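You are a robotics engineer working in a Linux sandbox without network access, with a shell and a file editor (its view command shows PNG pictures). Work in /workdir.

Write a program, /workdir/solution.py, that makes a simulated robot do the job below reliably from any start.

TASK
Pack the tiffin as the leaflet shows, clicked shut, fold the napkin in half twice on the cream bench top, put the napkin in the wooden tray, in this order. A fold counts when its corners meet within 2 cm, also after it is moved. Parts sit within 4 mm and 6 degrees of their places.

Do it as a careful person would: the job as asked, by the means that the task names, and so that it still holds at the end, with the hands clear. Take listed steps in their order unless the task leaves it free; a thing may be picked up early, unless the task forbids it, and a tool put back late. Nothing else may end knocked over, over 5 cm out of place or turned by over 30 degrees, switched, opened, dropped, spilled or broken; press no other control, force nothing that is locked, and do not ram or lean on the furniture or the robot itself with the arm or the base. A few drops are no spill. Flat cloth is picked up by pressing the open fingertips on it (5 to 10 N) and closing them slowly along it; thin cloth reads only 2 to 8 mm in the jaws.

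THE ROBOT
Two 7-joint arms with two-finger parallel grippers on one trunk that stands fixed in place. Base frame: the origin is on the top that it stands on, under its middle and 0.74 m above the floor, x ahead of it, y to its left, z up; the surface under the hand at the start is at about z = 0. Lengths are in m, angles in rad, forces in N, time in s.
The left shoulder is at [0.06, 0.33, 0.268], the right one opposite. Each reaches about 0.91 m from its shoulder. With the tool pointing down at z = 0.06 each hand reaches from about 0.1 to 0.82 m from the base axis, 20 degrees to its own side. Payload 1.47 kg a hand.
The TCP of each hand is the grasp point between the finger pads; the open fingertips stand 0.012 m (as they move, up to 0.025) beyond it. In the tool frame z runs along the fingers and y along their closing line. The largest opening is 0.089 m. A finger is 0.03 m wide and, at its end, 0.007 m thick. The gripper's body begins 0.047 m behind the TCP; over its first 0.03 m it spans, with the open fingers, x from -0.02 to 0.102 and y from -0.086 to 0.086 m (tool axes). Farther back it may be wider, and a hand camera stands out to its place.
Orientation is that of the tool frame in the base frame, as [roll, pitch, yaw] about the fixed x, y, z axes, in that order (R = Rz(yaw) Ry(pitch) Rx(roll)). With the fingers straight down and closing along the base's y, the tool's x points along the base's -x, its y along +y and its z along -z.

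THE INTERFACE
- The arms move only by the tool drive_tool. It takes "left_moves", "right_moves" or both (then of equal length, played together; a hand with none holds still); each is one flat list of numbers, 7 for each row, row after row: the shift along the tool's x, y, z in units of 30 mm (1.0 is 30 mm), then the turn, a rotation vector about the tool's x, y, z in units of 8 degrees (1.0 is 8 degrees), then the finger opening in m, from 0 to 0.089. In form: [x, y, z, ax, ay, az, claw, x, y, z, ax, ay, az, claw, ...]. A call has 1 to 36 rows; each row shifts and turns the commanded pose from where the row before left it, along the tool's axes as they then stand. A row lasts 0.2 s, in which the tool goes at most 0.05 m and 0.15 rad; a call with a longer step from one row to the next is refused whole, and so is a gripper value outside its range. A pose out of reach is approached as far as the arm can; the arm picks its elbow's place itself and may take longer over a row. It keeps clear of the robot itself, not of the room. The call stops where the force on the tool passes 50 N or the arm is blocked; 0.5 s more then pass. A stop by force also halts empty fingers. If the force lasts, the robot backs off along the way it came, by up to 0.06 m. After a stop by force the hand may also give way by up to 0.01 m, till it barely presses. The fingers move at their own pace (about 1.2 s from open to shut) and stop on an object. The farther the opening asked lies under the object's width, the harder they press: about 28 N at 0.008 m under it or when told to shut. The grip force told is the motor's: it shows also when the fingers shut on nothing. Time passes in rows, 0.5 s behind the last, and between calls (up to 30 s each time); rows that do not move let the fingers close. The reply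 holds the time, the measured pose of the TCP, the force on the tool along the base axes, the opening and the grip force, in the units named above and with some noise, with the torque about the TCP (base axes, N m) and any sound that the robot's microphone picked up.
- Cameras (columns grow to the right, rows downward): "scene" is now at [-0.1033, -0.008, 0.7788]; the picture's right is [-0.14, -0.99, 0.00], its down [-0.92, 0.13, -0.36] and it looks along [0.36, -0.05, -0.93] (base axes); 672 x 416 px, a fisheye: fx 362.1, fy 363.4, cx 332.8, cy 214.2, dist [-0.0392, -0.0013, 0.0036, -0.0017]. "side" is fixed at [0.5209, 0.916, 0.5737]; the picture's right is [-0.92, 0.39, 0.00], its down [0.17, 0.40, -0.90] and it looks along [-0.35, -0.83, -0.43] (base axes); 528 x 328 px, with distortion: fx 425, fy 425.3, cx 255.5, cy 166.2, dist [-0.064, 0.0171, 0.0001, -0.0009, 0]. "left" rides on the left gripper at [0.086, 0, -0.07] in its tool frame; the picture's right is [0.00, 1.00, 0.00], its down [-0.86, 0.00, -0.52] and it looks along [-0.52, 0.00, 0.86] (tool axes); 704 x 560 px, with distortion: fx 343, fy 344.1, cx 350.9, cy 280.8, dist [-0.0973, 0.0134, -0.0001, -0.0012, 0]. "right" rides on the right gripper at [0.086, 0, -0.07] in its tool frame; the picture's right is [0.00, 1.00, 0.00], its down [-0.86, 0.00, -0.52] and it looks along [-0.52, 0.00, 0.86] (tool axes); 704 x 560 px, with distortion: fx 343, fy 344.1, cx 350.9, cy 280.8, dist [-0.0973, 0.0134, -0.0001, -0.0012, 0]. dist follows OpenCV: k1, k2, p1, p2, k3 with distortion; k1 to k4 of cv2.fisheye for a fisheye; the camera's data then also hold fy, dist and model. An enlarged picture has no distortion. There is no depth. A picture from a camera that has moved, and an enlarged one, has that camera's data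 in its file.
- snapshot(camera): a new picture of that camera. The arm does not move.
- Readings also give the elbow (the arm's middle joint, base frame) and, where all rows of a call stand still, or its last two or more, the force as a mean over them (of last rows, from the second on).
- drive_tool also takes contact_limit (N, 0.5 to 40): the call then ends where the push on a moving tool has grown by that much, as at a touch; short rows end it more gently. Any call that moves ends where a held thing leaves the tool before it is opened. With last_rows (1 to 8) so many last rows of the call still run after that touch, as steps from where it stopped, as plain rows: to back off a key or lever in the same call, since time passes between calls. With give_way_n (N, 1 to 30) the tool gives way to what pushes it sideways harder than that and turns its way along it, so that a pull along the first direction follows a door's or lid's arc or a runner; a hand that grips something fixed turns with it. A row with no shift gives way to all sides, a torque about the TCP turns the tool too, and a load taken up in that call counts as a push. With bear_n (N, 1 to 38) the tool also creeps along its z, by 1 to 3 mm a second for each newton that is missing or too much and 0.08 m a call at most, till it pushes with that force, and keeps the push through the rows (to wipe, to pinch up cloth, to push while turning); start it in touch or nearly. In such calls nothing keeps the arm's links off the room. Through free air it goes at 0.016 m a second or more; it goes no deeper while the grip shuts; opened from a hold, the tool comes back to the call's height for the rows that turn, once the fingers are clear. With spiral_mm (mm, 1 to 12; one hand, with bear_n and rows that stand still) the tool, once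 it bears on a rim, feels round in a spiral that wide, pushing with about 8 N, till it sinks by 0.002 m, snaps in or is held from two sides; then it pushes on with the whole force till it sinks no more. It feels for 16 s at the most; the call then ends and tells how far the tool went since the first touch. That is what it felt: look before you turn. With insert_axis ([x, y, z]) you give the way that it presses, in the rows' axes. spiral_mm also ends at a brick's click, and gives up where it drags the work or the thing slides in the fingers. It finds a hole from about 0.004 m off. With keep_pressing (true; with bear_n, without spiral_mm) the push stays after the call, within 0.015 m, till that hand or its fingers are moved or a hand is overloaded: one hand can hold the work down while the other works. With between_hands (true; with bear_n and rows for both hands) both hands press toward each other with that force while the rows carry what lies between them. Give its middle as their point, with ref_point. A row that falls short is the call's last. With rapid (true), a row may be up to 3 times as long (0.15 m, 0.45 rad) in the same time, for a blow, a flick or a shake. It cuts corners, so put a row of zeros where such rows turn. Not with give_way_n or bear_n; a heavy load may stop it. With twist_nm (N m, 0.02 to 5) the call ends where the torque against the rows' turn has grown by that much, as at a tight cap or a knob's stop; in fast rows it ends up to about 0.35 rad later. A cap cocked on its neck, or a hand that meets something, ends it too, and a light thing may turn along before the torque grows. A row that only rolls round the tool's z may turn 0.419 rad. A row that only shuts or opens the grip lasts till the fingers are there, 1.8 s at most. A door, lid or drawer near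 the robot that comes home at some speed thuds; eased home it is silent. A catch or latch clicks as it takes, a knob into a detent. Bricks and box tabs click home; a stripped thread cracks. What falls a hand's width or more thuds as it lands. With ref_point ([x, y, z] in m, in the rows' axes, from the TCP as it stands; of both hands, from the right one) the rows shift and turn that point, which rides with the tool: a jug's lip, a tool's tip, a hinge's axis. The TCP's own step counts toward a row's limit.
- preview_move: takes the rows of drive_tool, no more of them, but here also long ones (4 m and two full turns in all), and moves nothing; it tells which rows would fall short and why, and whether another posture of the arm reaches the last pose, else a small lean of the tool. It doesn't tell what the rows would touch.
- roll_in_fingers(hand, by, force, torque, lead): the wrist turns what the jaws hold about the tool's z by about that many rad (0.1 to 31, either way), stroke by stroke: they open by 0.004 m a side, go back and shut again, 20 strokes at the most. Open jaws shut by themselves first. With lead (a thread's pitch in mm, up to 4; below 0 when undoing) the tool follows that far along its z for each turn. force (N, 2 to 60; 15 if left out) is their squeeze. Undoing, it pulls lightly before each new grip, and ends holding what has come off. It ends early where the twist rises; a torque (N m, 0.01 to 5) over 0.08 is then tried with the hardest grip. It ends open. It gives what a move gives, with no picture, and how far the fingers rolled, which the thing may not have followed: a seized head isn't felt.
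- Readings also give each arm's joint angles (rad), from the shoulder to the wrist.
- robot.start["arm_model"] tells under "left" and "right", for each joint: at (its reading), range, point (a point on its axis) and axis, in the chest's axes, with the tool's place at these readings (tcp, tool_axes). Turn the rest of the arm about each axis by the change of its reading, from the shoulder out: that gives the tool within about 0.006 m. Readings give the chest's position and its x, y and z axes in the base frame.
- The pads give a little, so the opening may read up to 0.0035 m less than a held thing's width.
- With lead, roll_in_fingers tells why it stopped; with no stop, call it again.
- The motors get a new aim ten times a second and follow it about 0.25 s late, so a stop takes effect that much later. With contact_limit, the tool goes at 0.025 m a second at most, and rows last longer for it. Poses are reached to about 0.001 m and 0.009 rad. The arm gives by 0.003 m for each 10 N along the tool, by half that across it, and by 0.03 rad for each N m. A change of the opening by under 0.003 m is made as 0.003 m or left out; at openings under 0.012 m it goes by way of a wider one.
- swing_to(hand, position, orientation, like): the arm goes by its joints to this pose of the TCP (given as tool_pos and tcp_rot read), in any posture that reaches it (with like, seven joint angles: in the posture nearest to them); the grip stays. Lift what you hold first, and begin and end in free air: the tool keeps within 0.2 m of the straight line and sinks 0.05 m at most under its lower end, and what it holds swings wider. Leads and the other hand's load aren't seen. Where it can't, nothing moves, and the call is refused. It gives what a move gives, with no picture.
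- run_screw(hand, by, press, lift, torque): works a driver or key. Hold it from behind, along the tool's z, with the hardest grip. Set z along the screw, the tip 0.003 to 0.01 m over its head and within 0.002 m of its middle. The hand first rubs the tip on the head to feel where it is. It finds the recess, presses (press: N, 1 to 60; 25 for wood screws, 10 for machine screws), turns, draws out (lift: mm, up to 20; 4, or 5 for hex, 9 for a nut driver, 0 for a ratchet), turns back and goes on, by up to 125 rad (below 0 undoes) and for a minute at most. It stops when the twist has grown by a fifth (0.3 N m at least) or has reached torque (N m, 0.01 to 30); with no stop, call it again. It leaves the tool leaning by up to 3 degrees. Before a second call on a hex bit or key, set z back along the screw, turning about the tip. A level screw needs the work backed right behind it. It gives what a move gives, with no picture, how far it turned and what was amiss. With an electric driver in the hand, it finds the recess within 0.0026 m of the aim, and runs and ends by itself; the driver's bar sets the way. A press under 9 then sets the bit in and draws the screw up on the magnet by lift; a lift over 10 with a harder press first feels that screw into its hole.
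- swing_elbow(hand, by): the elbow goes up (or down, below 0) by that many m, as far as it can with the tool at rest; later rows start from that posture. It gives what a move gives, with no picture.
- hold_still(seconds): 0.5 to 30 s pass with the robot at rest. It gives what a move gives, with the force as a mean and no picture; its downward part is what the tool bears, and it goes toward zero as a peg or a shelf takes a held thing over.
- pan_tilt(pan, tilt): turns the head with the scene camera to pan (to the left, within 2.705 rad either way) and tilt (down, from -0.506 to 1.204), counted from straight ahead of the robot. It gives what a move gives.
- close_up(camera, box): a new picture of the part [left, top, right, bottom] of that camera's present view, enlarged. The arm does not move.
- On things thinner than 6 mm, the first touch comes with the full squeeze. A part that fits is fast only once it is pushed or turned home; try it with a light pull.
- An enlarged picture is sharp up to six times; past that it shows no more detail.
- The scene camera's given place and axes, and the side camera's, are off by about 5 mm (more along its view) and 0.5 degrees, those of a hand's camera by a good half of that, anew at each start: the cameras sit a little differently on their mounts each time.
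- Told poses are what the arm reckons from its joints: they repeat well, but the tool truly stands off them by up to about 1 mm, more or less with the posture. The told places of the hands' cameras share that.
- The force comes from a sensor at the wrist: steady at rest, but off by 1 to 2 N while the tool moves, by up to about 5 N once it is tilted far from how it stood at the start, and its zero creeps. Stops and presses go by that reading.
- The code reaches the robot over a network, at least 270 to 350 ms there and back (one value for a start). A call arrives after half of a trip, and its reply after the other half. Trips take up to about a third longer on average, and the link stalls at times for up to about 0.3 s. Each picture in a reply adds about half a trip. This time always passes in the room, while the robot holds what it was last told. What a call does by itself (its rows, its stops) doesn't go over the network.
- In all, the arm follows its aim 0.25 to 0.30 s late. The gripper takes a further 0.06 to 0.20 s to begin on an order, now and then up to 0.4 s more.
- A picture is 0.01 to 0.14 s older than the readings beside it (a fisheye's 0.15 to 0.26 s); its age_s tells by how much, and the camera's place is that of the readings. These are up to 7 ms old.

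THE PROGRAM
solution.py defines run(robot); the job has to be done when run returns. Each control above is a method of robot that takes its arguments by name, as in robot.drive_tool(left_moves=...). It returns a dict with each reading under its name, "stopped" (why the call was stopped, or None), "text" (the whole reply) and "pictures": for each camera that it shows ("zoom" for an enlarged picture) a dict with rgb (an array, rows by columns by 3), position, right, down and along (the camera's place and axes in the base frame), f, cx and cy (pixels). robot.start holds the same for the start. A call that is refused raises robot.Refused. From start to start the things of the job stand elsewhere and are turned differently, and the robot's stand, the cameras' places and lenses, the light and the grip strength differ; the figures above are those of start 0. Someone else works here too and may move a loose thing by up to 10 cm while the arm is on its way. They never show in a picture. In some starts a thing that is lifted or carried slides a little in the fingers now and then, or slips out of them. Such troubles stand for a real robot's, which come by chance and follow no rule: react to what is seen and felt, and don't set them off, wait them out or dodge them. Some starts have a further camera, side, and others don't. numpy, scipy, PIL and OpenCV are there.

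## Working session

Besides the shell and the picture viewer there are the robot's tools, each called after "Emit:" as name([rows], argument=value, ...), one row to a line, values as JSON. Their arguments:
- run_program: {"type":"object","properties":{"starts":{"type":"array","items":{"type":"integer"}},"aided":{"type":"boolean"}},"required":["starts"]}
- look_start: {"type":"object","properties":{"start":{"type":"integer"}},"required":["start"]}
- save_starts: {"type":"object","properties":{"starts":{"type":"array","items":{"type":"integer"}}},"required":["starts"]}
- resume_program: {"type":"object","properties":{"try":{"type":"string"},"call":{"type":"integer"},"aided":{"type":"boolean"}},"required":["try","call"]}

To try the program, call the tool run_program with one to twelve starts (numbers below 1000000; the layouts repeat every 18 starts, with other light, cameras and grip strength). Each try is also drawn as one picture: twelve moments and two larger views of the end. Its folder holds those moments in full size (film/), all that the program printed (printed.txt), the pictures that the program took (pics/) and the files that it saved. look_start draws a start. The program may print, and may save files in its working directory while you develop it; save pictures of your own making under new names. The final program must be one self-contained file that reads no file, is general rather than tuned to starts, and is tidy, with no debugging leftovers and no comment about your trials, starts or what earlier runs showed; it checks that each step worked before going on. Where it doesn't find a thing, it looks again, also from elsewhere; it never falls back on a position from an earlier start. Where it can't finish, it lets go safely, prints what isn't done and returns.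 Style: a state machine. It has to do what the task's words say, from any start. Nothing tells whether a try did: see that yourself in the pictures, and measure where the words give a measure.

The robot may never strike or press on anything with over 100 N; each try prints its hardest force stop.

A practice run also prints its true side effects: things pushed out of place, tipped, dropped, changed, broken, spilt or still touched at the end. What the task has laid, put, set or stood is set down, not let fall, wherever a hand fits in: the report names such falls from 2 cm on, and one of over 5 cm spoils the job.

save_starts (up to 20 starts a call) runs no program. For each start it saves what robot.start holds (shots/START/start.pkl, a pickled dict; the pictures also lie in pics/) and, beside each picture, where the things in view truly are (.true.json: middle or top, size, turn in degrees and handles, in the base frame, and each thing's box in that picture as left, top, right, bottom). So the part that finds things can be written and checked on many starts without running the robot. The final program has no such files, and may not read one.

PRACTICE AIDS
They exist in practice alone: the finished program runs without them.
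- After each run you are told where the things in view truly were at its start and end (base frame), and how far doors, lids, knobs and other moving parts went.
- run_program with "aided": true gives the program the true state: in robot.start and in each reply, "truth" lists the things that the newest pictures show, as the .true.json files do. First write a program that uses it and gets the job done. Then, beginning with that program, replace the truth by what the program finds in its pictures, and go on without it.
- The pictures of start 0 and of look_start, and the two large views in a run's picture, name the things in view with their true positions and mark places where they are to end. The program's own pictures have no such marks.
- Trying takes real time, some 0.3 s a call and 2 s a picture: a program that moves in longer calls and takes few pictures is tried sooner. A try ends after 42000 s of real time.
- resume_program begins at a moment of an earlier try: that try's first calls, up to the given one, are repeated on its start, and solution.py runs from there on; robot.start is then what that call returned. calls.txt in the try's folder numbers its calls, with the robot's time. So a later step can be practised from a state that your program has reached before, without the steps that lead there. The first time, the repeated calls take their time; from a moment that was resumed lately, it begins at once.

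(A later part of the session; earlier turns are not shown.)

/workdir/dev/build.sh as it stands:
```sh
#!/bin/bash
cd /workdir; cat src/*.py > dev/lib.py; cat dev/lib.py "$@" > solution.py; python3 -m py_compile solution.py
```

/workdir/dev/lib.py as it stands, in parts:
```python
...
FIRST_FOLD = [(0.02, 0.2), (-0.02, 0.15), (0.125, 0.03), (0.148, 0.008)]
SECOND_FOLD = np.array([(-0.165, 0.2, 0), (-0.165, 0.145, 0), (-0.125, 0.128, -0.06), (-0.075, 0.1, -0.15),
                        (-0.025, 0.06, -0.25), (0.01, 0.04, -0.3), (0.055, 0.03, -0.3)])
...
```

```bash
cd /workdir; cat src/60_napkin.py
```

```text
# ------------------------------------------------------ folding the napkin
# Both hands lift the cloth by a line across it and trail it down onto the bench: near a hem to spread
# it, and in the middle to fold it. A hem's frame lies in its middle, with x across the cloth. A pin is
# the place between the fingertips, with x out toward the hem. Ways are rows of (across, height, roll).

CORNERS = upright((0, -SIDE / 2), 0), upright((0, SIDE / 2), -np.pi / 2)
MIDLINE = upright((SIDE / 4, 0), -np.pi / 2)    # of the napkin folded once, from its hem
SIDES = (-1, -1), (1, 1), (1, -1)    # where the hands' cameras may be
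HALF, NIP, SPREAD_DEPTH = 0.128, 0.032, 0.048
STRIP_HALF, STRIP_NIP = 0.054, 0.062
SPLAYS = np.array([(0.15, 0.3), (0.3, 0.15), (0.2, 0.2), (0.3, 0.3)])
CREASE_PIN, CREASE_NIP = upright((SIDE / 4 - 0.028, 0), 0), 0.046
HANG = -0.06, 0.3
SPREAD = [HANG, (-0.06, 0.26), (0.215, 0.05)]
FIRST_FOLD = [(0.02, 0.2), (-0.02, 0.15), (0.125, 0.03), (0.148, 0.008)]
SECOND_FOLD = np.array([(-0.165, 0.2, 0), (-0.165, 0.145, 0), (-0.125, 0.128, -0.06), (-0.075, 0.1, -0.15),
                        (-0.025, 0.06, -0.25), (0.01, 0.04, -0.3), (0.055, 0.03, -0.3)])


def pin_on(hem, across, height=0.0, roll=0.0, aside=0.0):
    return hem @ upright(vector(across, aside, height), np.pi) @ turn(Y, roll)


def hem_at(corner, index):
    """The hem that has this as its first or second corner."""
    return raised(corner.pose, -corner.pose[2, 3]) @ inverse(CORNERS[index])


def pin_at(corner, index, depth):
    """Where to pinch the edge that runs off a hem's first or second corner."""
    return pin_on(hem_at(corner, index), depth, aside=(2 * index - 1) * HALF)


def jaws(pin, side, width=0.0, height=0.0, roll=0.0, lag=0.0):
    """The tool pose with the fingertips along the pin's x; with a lag of 1 the inner one is on the pin."""
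    frame = raised(pin, height) @ turn(Y, roll) @ shift(vector(lag * width / 2, 0))
    return by_tips(frame @ pointing(side * np.pi / 2), width)


def eased(arm, pin):
    """The pin leaning toward a far shoulder and away from the other arm's column; level on the bench."""
    point = place_of(pin)
    inward, off = (arm.shoulder - point) * [1, 1, 0], (point - arm.shoulder * [1, -1, 0]) * [1, 1, 0]
    lean = (unit(inward) * np.clip(3 * (norm(inward) - 0.45), 0, 0.6)[..., None]
            + unit(off) * np.clip(3 * (0.24 - norm(off)), 0, 0.25)[..., None])
    return shift(point) @ spin(np.cross(Z, lean) * np.clip(point[..., 2:] / 0.05 - 0.3, 0, 1)) @ turn_of(pin)


def over_strip(line, points, splays, width=0.0):
    """Both arms' ways along the points, close together and leaning apart, with their cameras outward."""
    return [[jaws(pin_on(line, *point, aside=end * STRIP_HALF) @ turn(X, end * splay), -end, width) for point in points]
            for end, splay in zip((-1, 1), splays)]


def chained(*ways):
    return [sum(some, []) for some in zip(*ways)]


def over_to(line, site, points, splays):
    """Both arms' ways with the hanging strip, which turns as a whole, to the site and along the points there."""
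    frames = [blend(line, site @ shift(points[0][0] * X), share) for share in (0.25, 0.5, 0.75)]
    return chained(*[over_strip(frame, [(0, 0.2)], splays) for frame in frames], over_strip(site, points, splays))


class Folder:
    """Spreads the napkin, folds it and carries it."""

    offsets = 0, 0

    def __init__(self, mover, eyes):
        self.mover, self.eyes, self.room = mover, eyes, mover.room
        self.middle = self.site = self.sides = self.half = None
        self.hem = self.tops = self.sense = self.quarter = None

    # Looking

    def look_down(self, point, radius, distance, height=0.002):
        arm = self.mover.left if point[1] > 0.08 else self.mover.right
        return Gingham(self.eyes.look_at(arm, point * [1, 1, 0], radius, distance), point, radius, height)

    def inspect(self):
        """Looks for the napkin till it lies in the middle of a picture. Gives that."""
        stations = [blend(self.room.tray, self.room.board, share)[:3, 3] for share in (0.35, 0.7, 0, 1)]
        for _ in range(7):
            if self.middle is None and stations:
                self.middle = stations.pop(0)
            if self.middle is not None:
                gingham, old = self.look_down(self.middle, 0.27, 0.42), self.middle
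                cloth = gingham.cloth()
                self.middle = cloth.mean(0) if len(cloth) > 3000 else None
                if self.middle is not None and norm(self.middle - old) < 0.07:
                    return gingham
        raise Setback('the napkin is not to be seen')

    def sight(self, arm, corner, origin):
        """The corner once more, by the stripes of a square that the hand's camera has below it."""
        middle = apply(corner.pose, (*np.add(origin, 0.03), 0))
        seen = Gingham(self.eyes.close_up(arm.name, middle, 0.06), middle, 0.08).face(corner.pose, corner.hems, origin)
        self.note('sight', round(float(seen.score), 2), mm(apply(inverse(corner.pose) @ seen.pose, (*origin, 0))[:2] - origin))
        if seen.score < 0.45:
            raise Setback('the napkin no longer lies as it did')
        return seen

    def flat_pair(self, gingham):
        """The two corners of a hem, if the napkin lies flat from there to beyond its middle."""
        for pair in product(gingham.corners(), repeat=2):
            span = place_of(pair[1].pose - pair[0].pose)
            if pair[0].precedes(pair[1]) and abs(norm(span) - SIDE + 0.01) < 0.025:
                scores = [gingham.face(corner.pose, corner.hems, origin).score for corner, origin in zip(pair, MIDWAY)]
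                self.note('pair', mm(norm(span)), round(heading(span) / DEG), np.round([c.score for c in pair] + scores, 2))
                if min(scores) > 0.45:
                    return pair
        return None

    def check_strip(self):
        """Sees that the halves lie on each other, and at which end the lower one stands out."""
        gingham = self.look_down(apply(self.hem, SIDE / 4 * X), 0.2, 0.41, 0.003)
        box, size = gingham.box(self.hem)
        self.tops = [gingham.face(box @ shift(-SIDE / 4 * X) @ frame, top.hems) for frame, top in zip(CORNERS, self.tops)]
        first, second = (place_of(top.pose) * [1, 1, 0] for top in self.tops)
        self.hem = upright((first + second) / 2, heading(second - first) - np.pi / 2)
        across, along = np.array([gingham.overhang(self.tops[0]), gingham.overhang(self.tops[1])[::-1]]).T
        width = size[0] - max(across.max(), 0)
        self.note('strip', mm(size), mm(norm(second - first)), 'across', mm(across), 'along', mm(along), np.round([top.score for top in self.tops], 2))
        if (min(top.score for top in self.tops) < 0.4 or abs(norm(second - first) - SIDE) > 0.012
                or max(*across, *along) > 0.016 or abs(width - SIDE / 2) > 0.012):
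            raise Setback('the corners of the first fold do not meet')
        self.sense = 1 if along[0] > along[1] else -1

    def check_quarter(self, height):
        """Sees that all four corners lie together. Gives the points that the napkin covers."""
        gingham = self.look_down(place_of(self.quarter), 0.15, 0.33, height + 0.004)
        box, size = gingham.box(self.quarter)
        index = int(self.sense > 0)
        corner = inverse(MIDLINE @ upright(-self.sense * SIDE / 4 * X, np.pi * (self.sense < 0))) @ CORNERS[index]
        top = gingham.face(box @ corner, self.tops[index].hems)
        beyond = gingham.overhang(top)[::2 * index - 1]
        self.quarter = upright(place_of(box) * [1, 1, 0], yaw_of(box)) @ shift((size[0] - SIDE / 2) / 2 * X)
        self.note('quarter', mm(size), 'beyond', mm(beyond), 'top', mm(size - np.maximum(beyond, 0)), round(float(top.score), 2))
        if top.score < 0.2 or beyond.max() > 0.016 or abs(size - np.maximum(beyond, 0) - SIDE / 2).max() > 0.014:
            raise Setback('the corners of the second fold do not meet')
        return gingham.cloth()

    # Planning

    def over_site(self, site, sides, points, half=HALF):
        """Both arms' ways along the points, so far to either side of the site's middle."""
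        splay = np.maximum(HALF - half, 0) / 0.15
        return [[jaws(eased(arm, pin_on(site, *point, aside=end * half) @ turn(X, end * splay)), side)
                 for point in points] for arm, end, side in zip(self.mover.arms, (-1, 1), sides)]

    def over_pins(self, pins, sides, heights):
        return [[jaws(eased(arm, raised(pin, height)), side, NIP) for height in heights]
                for arm, pin, side in zip(self.mover.arms, pins, sides)]

    def roomy_sites(self, outline, yaws, count):
        """Places on the bench at which this outline has room, and how much."""
        x, y, yaw = choices(np.arange(0.14, 0.48, 0.015), self.room.tray[1, 3] + np.arange(0.1, 0.7, 0.015), yaws)
        sites = np.random.default_rng(0).permutation(upright(vector(x, y), yaw))
        sites = sites[self.room.free_top(apply(sites, outline.mean(0))) > 0.075]
        room = np.minimum(self.room.free_top(apply(sites, outline)).min(1), 0.02)
        best = np.argsort(-room, kind='stable')[:count]
        return sites[best], room[best]

    def best_site(self, sides, points):
        """Where to lay the napkin along these points so that the next fold can follow, and the merit of that."""
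        outline = np.vstack([rectangle(0.08 * X, half, SIDE / 2, 12)[:, :3] for half in (0.09, 0.03)])
        sites, room = self.roomy_sites(outline, np.arange(-160, -30, 10) * DEG, 700)
        after = [(SIDE / 2, 0.008), (SIDE / 2, 0.1), HANG]
        gaps = self.mover.plan_both(self.over_site(sites, sides, [HANG, *points, *after]), NIP)[0]
        if points is FIRST_FOLD:
            next_pinch = over_strip(sites @ MIDLINE, [(0, 0.2), (0, 0)], (0.2, 0.2), STRIP_NIP)
            gaps = np.minimum(gaps, self.mover.plan_both(next_pinch, STRIP_NIP)[0])
        merits = np.where((gaps > 0) & (room > 0), np.minimum(gaps, 0.02) + room + 0.02 - 0.005 * abs(yaw_of(sites) + np.pi / 2), -1)
        return sites[merits.argmax()], merits.max()

    def strip_site(self, line, points):
        """Where to lay the strip along these points, how far each hand leans, and the postures to begin in."""
        outline = np.vstack([rectangle(-self.sense * 0.04 * X, 0.12, 0.08, 12), circle(0.1, 0 * Z)])[:, :3]
        sites, room = self.roomy_sites(outline, yaw_of(line) + np.arange(-45, 46, 7.5) * DEG, 2500)
        which, manner = choices(np.flatnonzero(room > 0), range(len(SPLAYS)))
        sites, splays = sites[which], SPLAYS[manner].T
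        merits = room[which] - 0.003 * abs(wrap(yaw_of(sites) - yaw_of(line))) - 0.02 * apart(sites, line) - 0.01 * sum(splays)
        gaps = self.mover.plan_both(over_strip(sites, points[[1, -1]], splays), 0.016)[0]
        some = np.argsort(np.where(gaps > 0, -merits - np.minimum(gaps, 0.015), 1))[:500]
        ways = chained(over_strip(line, [(0, 0.2), (0, 0), (0, 0.2)], splays[:, some], STRIP_NIP),
                       over_to(line, sites[some], [*points, points[-1] + [0, 0.1, 0]], splays[:, some]))
        gaps, postures = self.mover.plan_both(ways, STRIP_NIP)
        best = best_of(gaps, merits[some] + np.minimum(gaps, 0.015), 'there is no room for the second fold')
        self.note('site', self.sense, mm(sites[some[best], :2, 3]), round(yaw_of(sites[some[best]]) / DEG), splays[:, some[best]], mm(gaps[best]), mm(room[which[some[best]]]))
        return sites[some[best]], splays[:, some[best]], postures[best]

    def reach_for(self, pins, merits, points, ignore=()):
        """Brings both hands over the best of these pairs of pins. Gives its number, or None if none will do."""
        mover, plans = self.mover, []
        for sides in SIDES:
            site, merit = self.best_site(sides, points)
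            gaps = mover.plan_both(self.over_pins(pins, sides, [0]), NIP + 0.006, ignore)[0]
            some = np.argsort(np.where(gaps > 0, -merits - np.minimum(gaps, 0.02), np.inf))[:300]
            ways = chained(self.over_site(site, sides, [HANG]), self.over_pins(pins[:, some], sides, (0.2, 0, 0.2)),
                           self.over_site(site, sides, points[:1], np.minimum(apart(*pins[:, some]) / 2, HALF)),
                           self.over_site(site, sides, points))
            gaps, postures = mover.plan_both(ways, NIP, ignore)
            plans += [(merit + merits[i] + 3 * min(gap, 0.012), i, site, sides, posture)
                      for i, gap, posture in zip(some, gaps, postures) if gap > 0.002 and merit > 0]
        if not plans:
            return None
        _, best, self.site, self.sides, postures = max(plans, key=lambda plan: plan[0])
        self.note('site', mm(self.site[:2, 3]), round(yaw_of(self.site) / DEG), self.sides)
        self.take_up(self.over_site(self.site, self.sides, [HANG]), postures, NIP)
        self.both(self.over_pins(pins[:, best], self.sides, [0.2, 0.12]))
        return best

    # Moving

    def take_up(self, ways, postures, width):
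        """Brings both arms to where their ways begin."""
        mover = self.mover
        mover.rest(mover.left)
        mover.rows({arm: [(arm.aim, width)] * 2 for arm in mover.arms})
        for i in (1, 0):
            mover.travel(mover.arms[i], ways[i][0], postures[i])

    def follow(self, ways, **options):
        """Goes along the ways, also after cloth has slid out of the fingers: the rest of it is still laid down."""
        for _ in range(4):
            with suppress(Slipped):
                return self.mover.drive(ways, **options)
            self.note('slid', [arm.width for arm in ways])
            arm, way = next(iter(ways.items()))
            nearest = min(apart(np.array(way), arm.pose).argmin() + 1, len(way) - 1)
            ways = {arm: way[nearest:] for arm, way in ways.items()}
        raise Setback('the napkin keeps slipping')

    def both(self, ways, **options):
        return self.follow(dict(zip(self.mover.arms, ways)), **options)

    def pinch(self, holds, width, roll=0.0, lag=0.0):
        """Bears on the cloth at each hand's pin and side, and closes the fingers along it."""
        def closing(arm):
            start = min(arm.width, width)
            widths = [start, start, *np.linspace(start, min(start, 0.012), int(width / 0.004)), 0, 0, 0]
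            return [(shift(lag * (some - start) / 2 * holds[arm][0][:3, 0]) @ arm.aim, some) for some in widths]

        mover = self.mover
        mover.drive({arm: [jaws(*hold, width, height, roll, lag) for height in (0.03, 0.007)]
                     for arm, hold in holds.items()}, step=0.018)
        mover.rows({arm: [(arm.aim, width)] * 8 for arm in holds}, bear_n=8, keep_pressing=True)
        for _ in range(3):
            with suppress(Slipped):
                mover.rows({arm: closing(arm) for arm in holds}, bear_n=8)
                break
            self.note('left', [arm.width for arm in holds])
        self.follow({arm: [jaws(*hold, 0, 0.008)] * 3 for arm, hold in holds.items()})
        self.note('w', [arm.width for arm in holds])
        if min(arm.width for arm in holds) < 0.001:
            raise Setback('the fingers closed on no cloth')

    def move_along(self, points, **options):
        return self.both(self.over_site(self.site, self.sides, points, self.half), **options)

    def trail(self, pins, points):
        """Pinches the napkin, draws it taut at the first point and lays it down along the others."""
        arms = self.mover.arms
        self.pinch(dict(zip(arms, zip(pins, self.sides))), NIP)
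        self.both(self.over_pins(pins, self.sides, [0.2]), step=0.03)
        self.half = min(apart(*pins) / 2, HALF - 0.005)
        self.move_along(points[:1], step=0.03)
        self.half = HALF + 0.015
        taut = self.move_along(points[:1], step=0.001, contact_limit=2.5)
        span = norm(np.subtract(*(apply(arm.pose, finger_length(0) * Z) for arm in arms)))
        self.half = min(span / 2 - 0.002, HALF + 0.003)
        self.note('hang', taut, round(span / 2, 4))
        self.move_along(points, step=0.015)
        across, *manner = points[-1]
        ways = self.over_site(self.site, self.sides, [(across + 0.012, *manner)], self.half)
        self.mover.rows({arm: [(arm.aim, 0.012), *[(way[0], NIP)] * 4] for arm, way in zip(arms, ways)})
        self.move_along([(across + 0.012, 0.1), HANG])
        self.middle = apply(self.site, across / 2 * X)

    def let_down(self):
        """Lowers the hands that still hold cloth, and opens them."""
        holding = [arm for arm in self.mover.arms if arm.opening == 0 and not len(arm.load)]
        for height in (0.03, 0.06, 0.12, 0.2):
            ways = {arm: [raised(arm.aim, min(height - arm.aim[2, 3] + finger_length(0), 0))] for arm in holding}
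            if ways and all(self.mover.plan(arm, [arm.aim, *way], 0, posture=arm.joints)[0][0] > 0 for arm, way in ways.items()):
                self.follow(ways, step=0.02)
                break
        for arm in holding:
            self.mover.grip(arm, NIP)

    # The steps

    def spread(self, gingham):
        """Hangs the napkin from two points at its edge, a little below two corners if it can, and lays it out."""
        dice, points, corners = np.random.default_rng(len(gingham.cloth())), gingham.rim(0.02), gingham.corners()
        points = points[self.room.free_top(points, ['tray']) > 0.02]
        if not len(points):
            raise Setback('no edge of the napkin lies free')
        ends = dice.choice(points, (2, 150000))
        across = ends[1] - ends[0]
        keep = (norm(across) > 0.11) & (norm(across) < 0.32) & (abs(wrap(heading(across) + 0.5)) < 2)
        ends, across = ends[:, keep], across[keep]
        twists, leans = dice.uniform([[[-0.7]], [[-0.15]]], [[[0.7]], [[0.45]]], (2, 2, len(across)))
        pins = upright(ends, heading(across) + np.pi / 2 + twists) @ turn(X, leans * [[-1], [1]])
        deep = gingham.at(apply(pins, (SPREAD_DEPTH - 0.012) * X), gingham.mask().astype(np.float32))
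        merits = np.minimum(norm(across), 0.25) + (0.02 * deep - 0.01 * twists ** 2 - 0.06 * leans ** 2).sum(0)
        for i, some in enumerate(pins):
            ideals = [pin_at(corner, i, SPREAD_DEPTH) for corner in corners]
            misses = [np.hypot(2 * apart(some, ideal), 0.1 * wrap(yaw_of(some) - yaw_of(ideal))) for ideal in ideals]
            merits -= np.min([np.full_like(merits, 0.2), *misses], axis=0)
        keep = np.argsort(-merits)[:2500]
        best = self.reach_for(pins[:, keep], merits[keep], SPREAD) if len(keep) else None
        if best is None:
            raise Setback('the hands find no room to take the napkin')
        self.trail(pins[:, keep[best]], SPREAD)

    def first_fold(self, pair):
        """Lifts the napkin by the middles of two edges and lays it down. Tells whether the hands had room for it."""
        *leans, inset = choices((0, 0.2, 0.4), (0, 0.2, 0.4), (0, 0.012))
        manners = [shift(vector(0, end * inset)) @ turn(X, end * lean) for end, lean in zip((-1, 1), leans)]
        pins = np.array([pin_at(corner, i, SIDE / 2) @ manners[i] for i, corner in enumerate(pair)])
        best = self.reach_for(pins, -0.03 * sum(leans) - 0.5 * inset, FIRST_FOLD)
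        if best is None:
            return False
        self.tops = [self.sight(*some) for some in zip(self.mover.arms, pair, MIDWAY)]
        self.trail([pin_at(corner, i, SIDE / 2) @ manners[i][best] for i, corner in enumerate(self.tops)], FIRST_FOLD)
        self.hem = self.site
        return True

    def second_fold(self):
        """Lifts both layers by their middle. They are laid down toward the end where the lower one stands out,
        since the half that comes to lie underneath ends a little shorter."""
        arms, line, points = self.mover.arms, self.hem @ MIDLINE, SECOND_FOLD * [self.sense, 1, self.sense]
        site, splays, postures = self.strip_site(line, points)
        self.take_up(over_strip(line, [(0, 0.2)], splays, STRIP_NIP), postures, STRIP_NIP)
        self.both(over_strip(line, [(0, 0.1)], splays, STRIP_NIP))
        top = Corner(self.hem @ CORNERS[0], self.tops[0].hems, 1)
        holds = {}
        for arm, end, splay, across in zip(arms, (-1, 1), splays, (0.003, 0.088)):
            seen = hem_at(self.sight(arm, top, (across, SIDE / 2 - 0.0275)), 0) @ MIDLINE
            holds[arm] = pin_on(seen, self.offsets[end > 0], aside=end * STRIP_HALF) @ turn(X, end * splay), -end
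        self.pinch(holds, STRIP_NIP)
        self.both(over_strip(line, [(0, 0.2)], splays), step=0.02)
        self.note('hung')
        self.both(over_to(line, site, points, splays), step=0.015)
        self.note('laid', [arm.width for arm in arms])
        self.mover.rows({arm: [(arm.aim, width) for width in (0.012, 0.016, 0.016, 0.016)] for arm in arms})
        self.both([[backed(arm.aim, 0.035)] for arm in arms], step=0.008)
        self.both([[raised(arm.aim, 0.08)] for arm in arms])
        self.middle, self.quarter = place_of(site), site @ turn(Z, np.pi * (self.sense < 0))

    def stow(self):
        """Sweeps the thick crease into the fingers, turns the napkin where it lies and trails it into the tray."""
        mover, start = self.mover, self.quarter
        yaws, sides = choices(np.arange(4) * np.pi / 2, (1, -1))
        goals = self.room.tray @ turn(Z, yaws)
        turned = upright(place_of(start), yaw_of(goals))
        astray = abs(wrap(yaw_of(goals) - heading(place_of(goals - start))))
        stages = [(blend(start, turned, share), 0.008) for share in (0.25, 0.5, 0.75, 1)]
        stages += [(blend(turned, goals, share), height) for share, height in ((0.15, 0.04), (0.35, 0.05), (0.8, 0.05), (1, 0.014))]
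        way = [jaws(start @ CREASE_PIN, sides, CREASE_NIP, height, lag=1) for height in (0.1, 0)]
        way += [jaws(frame @ CREASE_PIN, sides, 0, height) for frame, height in stages]
        choice = mover.choose([way], 0.03, np.where(astray < 0.9, -0.1 * astray, -9))
        if not choice:
            raise Setback('there is no way to the tray')
        arm, best, posture = choice
        self.note('stow', arm.name, round(astray[best] / DEG), sides[best])
        mover.rest(mover.other(arm))
        mover.grip(arm, CREASE_NIP)
        mover.travel(arm, way[0][best], posture)
        self.pinch({arm: (start @ CREASE_PIN, sides[best])}, CREASE_NIP, 2 * DEG, 1)
        self.middle, self.quarter = place_of(goals[best]), goals[best]
        self.follow({arm: [some[best] for some in way[2:8]]}, step=0.012)
        self.note('mid')
        self.follow({arm: [some[best] for some in way[8:]]}, step=0.012)
        self.note('end')
        mover.rows({arm: [(jaws(self.quarter @ CREASE_PIN @ shift(onward * X), sides[best], width, 0.014, lag=1), width)
                          for width, onward in ((0.012, 0), (0.02, 0), (0.025, 0), (0.025, 0), (0.025, 0.008), (0.025, 0.016))]})
        mover.lift(arm, 0.1)
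```

```bash
cd /workdir; cat src/70_job.py; cat src/45_gingham.py
```

```text
# ------------------------------------------------------- the state machine

class Job:
    """Each state is a method that is told how often it has failed, checks its work and gives the next state."""

    def __init__(self, robot):
        self.mover = Mover(robot)
        self.eyes = Eyes(self.mover)
        self.scout = Scout(self.mover, self.eyes)
        self.packer = Packer(self.mover, self.eyes, self.scout)
        self.folder = Folder(self.mover, self.eyes)
        self.waiting, self.spreads = list(PARTS), 0
        self.to_do = ['packing the tiffin', 'folding the napkin', 'putting the napkin in the tray']
        self.after_setback = {self.check_first_fold: self.first_fold, self.check_second_fold: self.first_fold,
                              self.second_fold: self.check_first_fold, self.stow: self.check_second_fold,
                              self.check_tray: self.first_fold}

    def survey(self, failures):
        self.scout.survey(failures)
        self.scout.find_carrier_again(self.mover.left)
        return self.uncover

    def uncover(self, failures):
        """Frees the carrier if the napkin lies on it."""
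        for _ in range(3):
            cloth = KDTree(self.folder.inspect().cloth()[:, :2])
            if len(self.scout.covered(cloth)) < 3:
                return self.calibrate
            self.packer.draw_out(cloth)
            self.scout.find_carrier_again(self.mover.left)
        raise Setback('the napkin stays on the carrier')

    def calibrate(self, failures):
        if failures:
            self.scout.find_carrier_again(self.mover.left)
        for arm, first in zip(self.mover.arms, (-120, -150)):
            self.scout.calibrate(arm, first + 35 * failures + np.array([0, 120, 240]))
        return self.find_parts

    def find_parts(self, failures):
        if SPOON.name not in self.scout.places:
            self.scout.find_spoon()
        self.scout.search(PARTS[-2::-1], turned=0.6 * failures)
        return self.pack

    def pack(self, failures):
        self.packer.pack(self.waiting[0])
        self.note('PACKED', self.waiting[0].name)
        self.waiting.pop(0)
        if self.waiting:
            return self.park if self.waiting == [SPOON] else self.pack
        self.to_do.pop(0)
        return self.first_fold

    def park(self, failures):
        """Moves the tiffin to the emptied board, which frees the bench top for the napkin."""
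        if failures:
            self.scout.find_carrier_again(self.mover.left)
        self.packer.park()
        return self.pack

    def first_fold(self, failures):
        gingham = self.folder.inspect()
        pair = self.folder.flat_pair(gingham)
        if pair and failures < 2 and self.folder.first_fold(pair):
            return self.check_first_fold
        self.spreads += 1
        if self.spreads > 14:
            raise Setback('the napkin does not come to lie flat')
        self.folder.spread(gingham)
        return self.first_fold

    def check_first_fold(self, failures):
        self.folder.check_strip()
        return self.second_fold

    def second_fold(self, failures):
        if failures > 1:
            return self.first_fold
        self.folder.second_fold()
        return self.check_second_fold

    def check_second_fold(self, failures):
        self.folder.check_quarter(0)
        return self.stow

    def stow(self, failures):
        self.scout.find_tray(self.mover.right)
        self.folder.stow()
        return self.check_tray

    def check_tray(self, failures):
        x, y, _ = local(self.mover.room.tray, self.folder.check_quarter(TRAY_FLOOR))
        self.note('in tray', mm(np.quantile(np.maximum(abs(x), abs(y)), 0.995)))
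        if np.quantile(np.maximum(abs(x), abs(y)), 0.995) > TRAY_HALF - TRAY_WALL:
            raise Setback('the napkin does not lie inside the tray')
        self.to_do.clear()
        return None

    def recover(self, setback):
        """Sets down what the hands hold, opens them and draws them back."""
        with suppress(Setback):
            self.folder.let_down()
        for arm in self.mover.arms:
            with suppress(Setback):
                if len(arm.load) and not isinstance(setback, Slipped):
                    self.packer.put_back(arm)
            with suppress(Setback):
                if len(arm.load) or arm.pose[2, 3] < 0.2:
                    self.packer.let_go(arm)
                    self.packer.clear_off(arm)

    def run(self, state):
        failures, setbacks = {}, 0
        while state:
            self.note('STATE', state.__name__)
            try:
                following = state(failures.get(state, 0))
                state, failures = following, {**failures, state: 0}
            except Setback as setback:
                print(f'{state.__name__}: {setback}')
                self.note('SETBACK', state.__name__, setback)
                self.recover(setback)
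                failures[state], setbacks = failures.get(state, 0) + 1, setbacks + 1
                if failures[state] > 6 or setbacks > 40:
                    break
                state = self.after_setback.get(state, state)
        for arm in self.mover.arms:
            with suppress(Setback):
                self.mover.rest(arm)
        print('Not done: ' + ', '.join(self.to_do) if self.to_do else 'Done.')


def run(robot):
    job = Job(robot)
    job.run(job.survey)


# ------------------------------------------------------- seeing the napkin

SIDE = 0.30
PERIOD, STRIPE = 0.0311, 0.0105
FIRST_STRIPE = {'red': 0.0, 'white': 0.0202}
HEMS = list(product(FIRST_STRIPE, repeat=2))
MIDWAY = (0.115, 0.001), (0.001, 0.115)    # squares halfway along the edges that run off a hem's two corners


def disc(size):
    return cv2.getStructuringElement(cv2.MORPH_ELLIPSE, (size, size))


def stripes_in(image, white):
    """1 on narrow bands that are redder than what lies around them, else 0, whatever the shade."""
    red, green, blue = np.moveaxis(np.log(cv2.GaussianBlur(image, (0, 0), 0.7) / white + 0.08), -1, 0)
    redness = np.maximum(red - green - np.maximum(green - blue, 0), -0.05).astype(np.float32)
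    ground = cv2.morphologyEx(cv2.GaussianBlur(redness, (0, 0), 1.5), cv2.MORPH_OPEN, disc(19))
    return np.clip((redness - cv2.blur(np.minimum(ground, 0.06), (9, 9)) - 0.045) / 0.06, 0, 1)


def on_stripe(distance, hem):
    return abs((distance - FIRST_STRIPE[hem] + PERIOD / 2) % PERIOD - PERIOD / 2) < STRIPE / 2


def corner_pattern(x, y, hems, size=0.062, margin=0.034, outside=0.25):
    """The napkin's corner, lying in the quarter of positive x and y: stripes 1, white and bench below 0."""
    near = (x < size) & (y < size) & (x > -margin) & (y > -margin)
    cloth = np.where(on_stripe(x, hems[0]) | on_stripe(y, hems[1]), 1.0, -1.0)
    return near * np.where((x > 0) & (y > 0), cloth, -outside)


@dataclass
class Corner:
    """A corner of the napkin: its hems run along the pose's x and y; hems tells the colour of each."""
    pose: np.ndarray
    hems: tuple
    score: float

    def precedes(self, other):
        """Whether the other one can be the next corner along this one's y."""
        return self.hems[0] == other.hems[1] and self.hems[1] != other.hems[0]


class Gingham:
    """The napkin's stripes as seen from above."""

    def __init__(self, view, centre, reach, height=0.002):
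        self.grid = level_grid(centre - reach, centre + reach, height, 0.0015)
        image, seen = view.flattened(self.grid)
        self.values, self.seen = (stripes_in(image, view.white) * seen).astype(np.float32), seen.astype(np.float32)

    def at(self, points, image=None):
        image = self.values if image is None else image
        return sample(image, (points[..., :2] - self.grid[0, 0, :2]) / 0.0015)

    def mask(self):
        stripes = cv2.morphologyEx((self.values > 0.5).astype(np.uint8), cv2.MORPH_OPEN, np.ones((2, 2)))
        filled = cv2.morphologyEx(stripes, cv2.MORPH_CLOSE, disc(21))
        _, labels, stats, _ = cv2.connectedComponentsWithStats(filled)
        return labels == 1 + stats[1:, cv2.CC_STAT_AREA].argmax() if len(stats) > 1 else filled > 0

    def cloth(self):
        """The points that the napkin covers."""
        return self.grid[self.mask()]

    def rim(self, depth):
        """Points all round the napkin, so far inside its outline."""
        inner = cv2.distanceTransform(self.mask().astype(np.uint8), cv2.DIST_L2, 5) * 0.0015 > depth
        pixels = np.vstack(cv2.findContours(inner.astype(np.uint8), cv2.RETR_EXTERNAL, cv2.CHAIN_APPROX_NONE)[0])
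        return self.grid[pixels[::6, 0, 1], pixels[::6, 0, 0]] * [1, 1, 0]

    def box(self, frame):
        """The smallest rectangle around the napkin, turned about like this frame: its pose and its size."""
        cloth = self.cloth()
        if len(cloth) < 3000:
            raise Setback('the napkin is not to be seen')
        frames = frame @ turn(Z, np.arange(-30, 30.1, 0.5) * DEG)
        ends = np.quantile(apply(inverse(frames), cloth[::3])[..., :2], (0.002, 0.998), axis=1)
        best = (ends[1] - ends[0]).prod(1).argmin()
        middle = apply(frames[best], vector(*ends[:, best].mean(0)))
        return upright((*middle[:2], cloth[0, 2]), yaw_of(frames[best])), ends[1, best] - ends[0, best]

    def slide(self, frame, own, weights, reach, swing):
        """The pose near this one at which the weighted points gather the most, and that sum."""
        shifts = level_grid((-reach, -reach), (reach * 1.01, reach * 1.01), 0, reach / 3).reshape(-1, 1, 3)
        frames = frame @ turn(Z, np.linspace(-swing, swing, 7))
        scores = self.at(apply(frames, own)[:, None] + shifts) @ weights
        turned, shifted = np.unravel_index(scores.argmax(), scores.shape)
        return shift(shifts[shifted, 0]) @ frames[turned], scores.max()

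    def settle(self, frame, hems):
        """The corner that fits best near this pose. Its score is 1 for a flat corner on a bare top."""
        own = level_grid((-0.034, -0.034), (0.062, 0.062), 0, 0.0013).reshape(-1, 3)
        weights, seen = corner_pattern(own[:, 0], own[:, 1], hems), self.at(apply(frame, own), self.seen) > 0.5
        parts = [seen & part for part in (weights == 1, weights == -1, (own[:, :2] < -0.003).any(1))]
        weights = sum(factor * part / max(part.sum(), 600) for factor, part in zip((1, -1, -2), parts))
        frame, score = self.slide(frame, own, weights, 0.003, 4 * DEG)
        return Corner(frame, hems, score)

    def face(self, frame, hems, origin=(0.001, 0.001), reach=0.014):
        """The top layer's corner near this pose, by a square of its stripes alone; scored by the least flat patch."""
        own = level_grid(origin, np.add(origin, 0.055), 0, 0.0013).reshape(-1, 3)
        signs = corner_pattern(own[:, 0], own[:, 1], hems, size=1)
        own = own - own.mean(0)
        frame = frame @ shift(np.add(origin, 0.0275))
        for reach, swing in ((reach, 12 * DEG), (0.004, 3 * DEG), (0.0015, 1 * DEG)):
            frame = self.slide(frame, own, signs - signs.mean(), reach, swing)[0]
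        values, patches = self.at(apply(frame, own)), (own[:, :2] > 0) @ [1, 2]
        score = min(values[(patches == i) & (signs > 0)].mean() - values[(patches == i) & (signs < 0)].mean()
                    for i in range(4))
        return Corner(frame @ shift(-np.add(origin, 0.0275)), hems, score)

    def overhang(self, corner):
        """How far the lower layers stand out beyond the two hems of this corner."""
        x, y, _ = local(corner.pose, self.cloth())
        return np.array([-np.sort(np.r_[one[abs(other - 0.025) < 0.04], [0.05] * 8])[7] for one, other in ((x, y), (y, x))])

    def corners(self):
        """The corners that lie flat and free, the clearest first."""
        found = [self.settle(frame, hems) for hems in HEMS
                 for _, frame in find_pattern(self.values, self.grid, partial(corner_pattern, hems=hems), 0.088,
                                              np.arange(0, 360, 6) * DEG, count=5)]
        kept = []
        for corner in sorted(found, key=lambda corner: -corner.score):
            if corner.score > 0.65 and all(apart(corner.pose, other.pose) > 0.05 for other in kept):
                kept.append(corner)
        return kept
```

```bash
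cd /workdir; cat > dev/v1.py <<'EOF'
LINE_SIGN=-1
A0=[(0.02, 0.2), (-0.02, 0.15), (0.125, 0.03), (0.148, 0.008)]
A1=[(0.02, 0.2, 0), (-0.02, 0.16, -0.6), (0.0, 0.135, -0.6), (0.125, 0.03, -0.3), (0.148, 0.008, 0)]
A2=[(0.02, 0.2, 0), (-0.02, 0.16, -0.6), (0.0, 0.135, -0.6), (0.125, 0.03, -0.6), (0.148, 0.015, -0.6)]
B0=SECOND_FOLD
def B(r): return np.array([(-0.165, 0.2, 0), (-0.155, 0.165, -r), (-0.15, 0.14, -r), (-0.115, 0.122, -r), (-0.075, 0.1, -r), (-0.025, 0.06, -r), (0.01, 0.04, -r), (0.055, 0.03, -r)])
def V(a,b,t,want=-1): return (f'{a} {b} {t} {want}', dict(FIRST_FOLD=globals()[a], SECOND_FOLD=B(b) if b else B0, toward=np.array(t)/1000, want=want))
VARIANTS={1:V('A0',0,(0,0)),2:V('A1',.5,(0,0)),3:V('A2',.8,(0,0)),4:V('A1',0,(12.5,12.5)),5:V('A2',.5,(3,0)),6:V('A0',.8,(3,0)),
          7:V('A1',0,(15.5,12.5)),8:V('A2',0,(6,6)),10:V('A1',.5,(6,6)),12:V('A0',0,(9,6)),15:V('A2',.5,(-3,0)),17:V('A1',.8,(3,0))}
EOF
dev/build.sh dev/x_common.py dev/x_job.py dev/e_n.py dev/v1.py; python3 -c "import solution"
```

```text
(no output)
```

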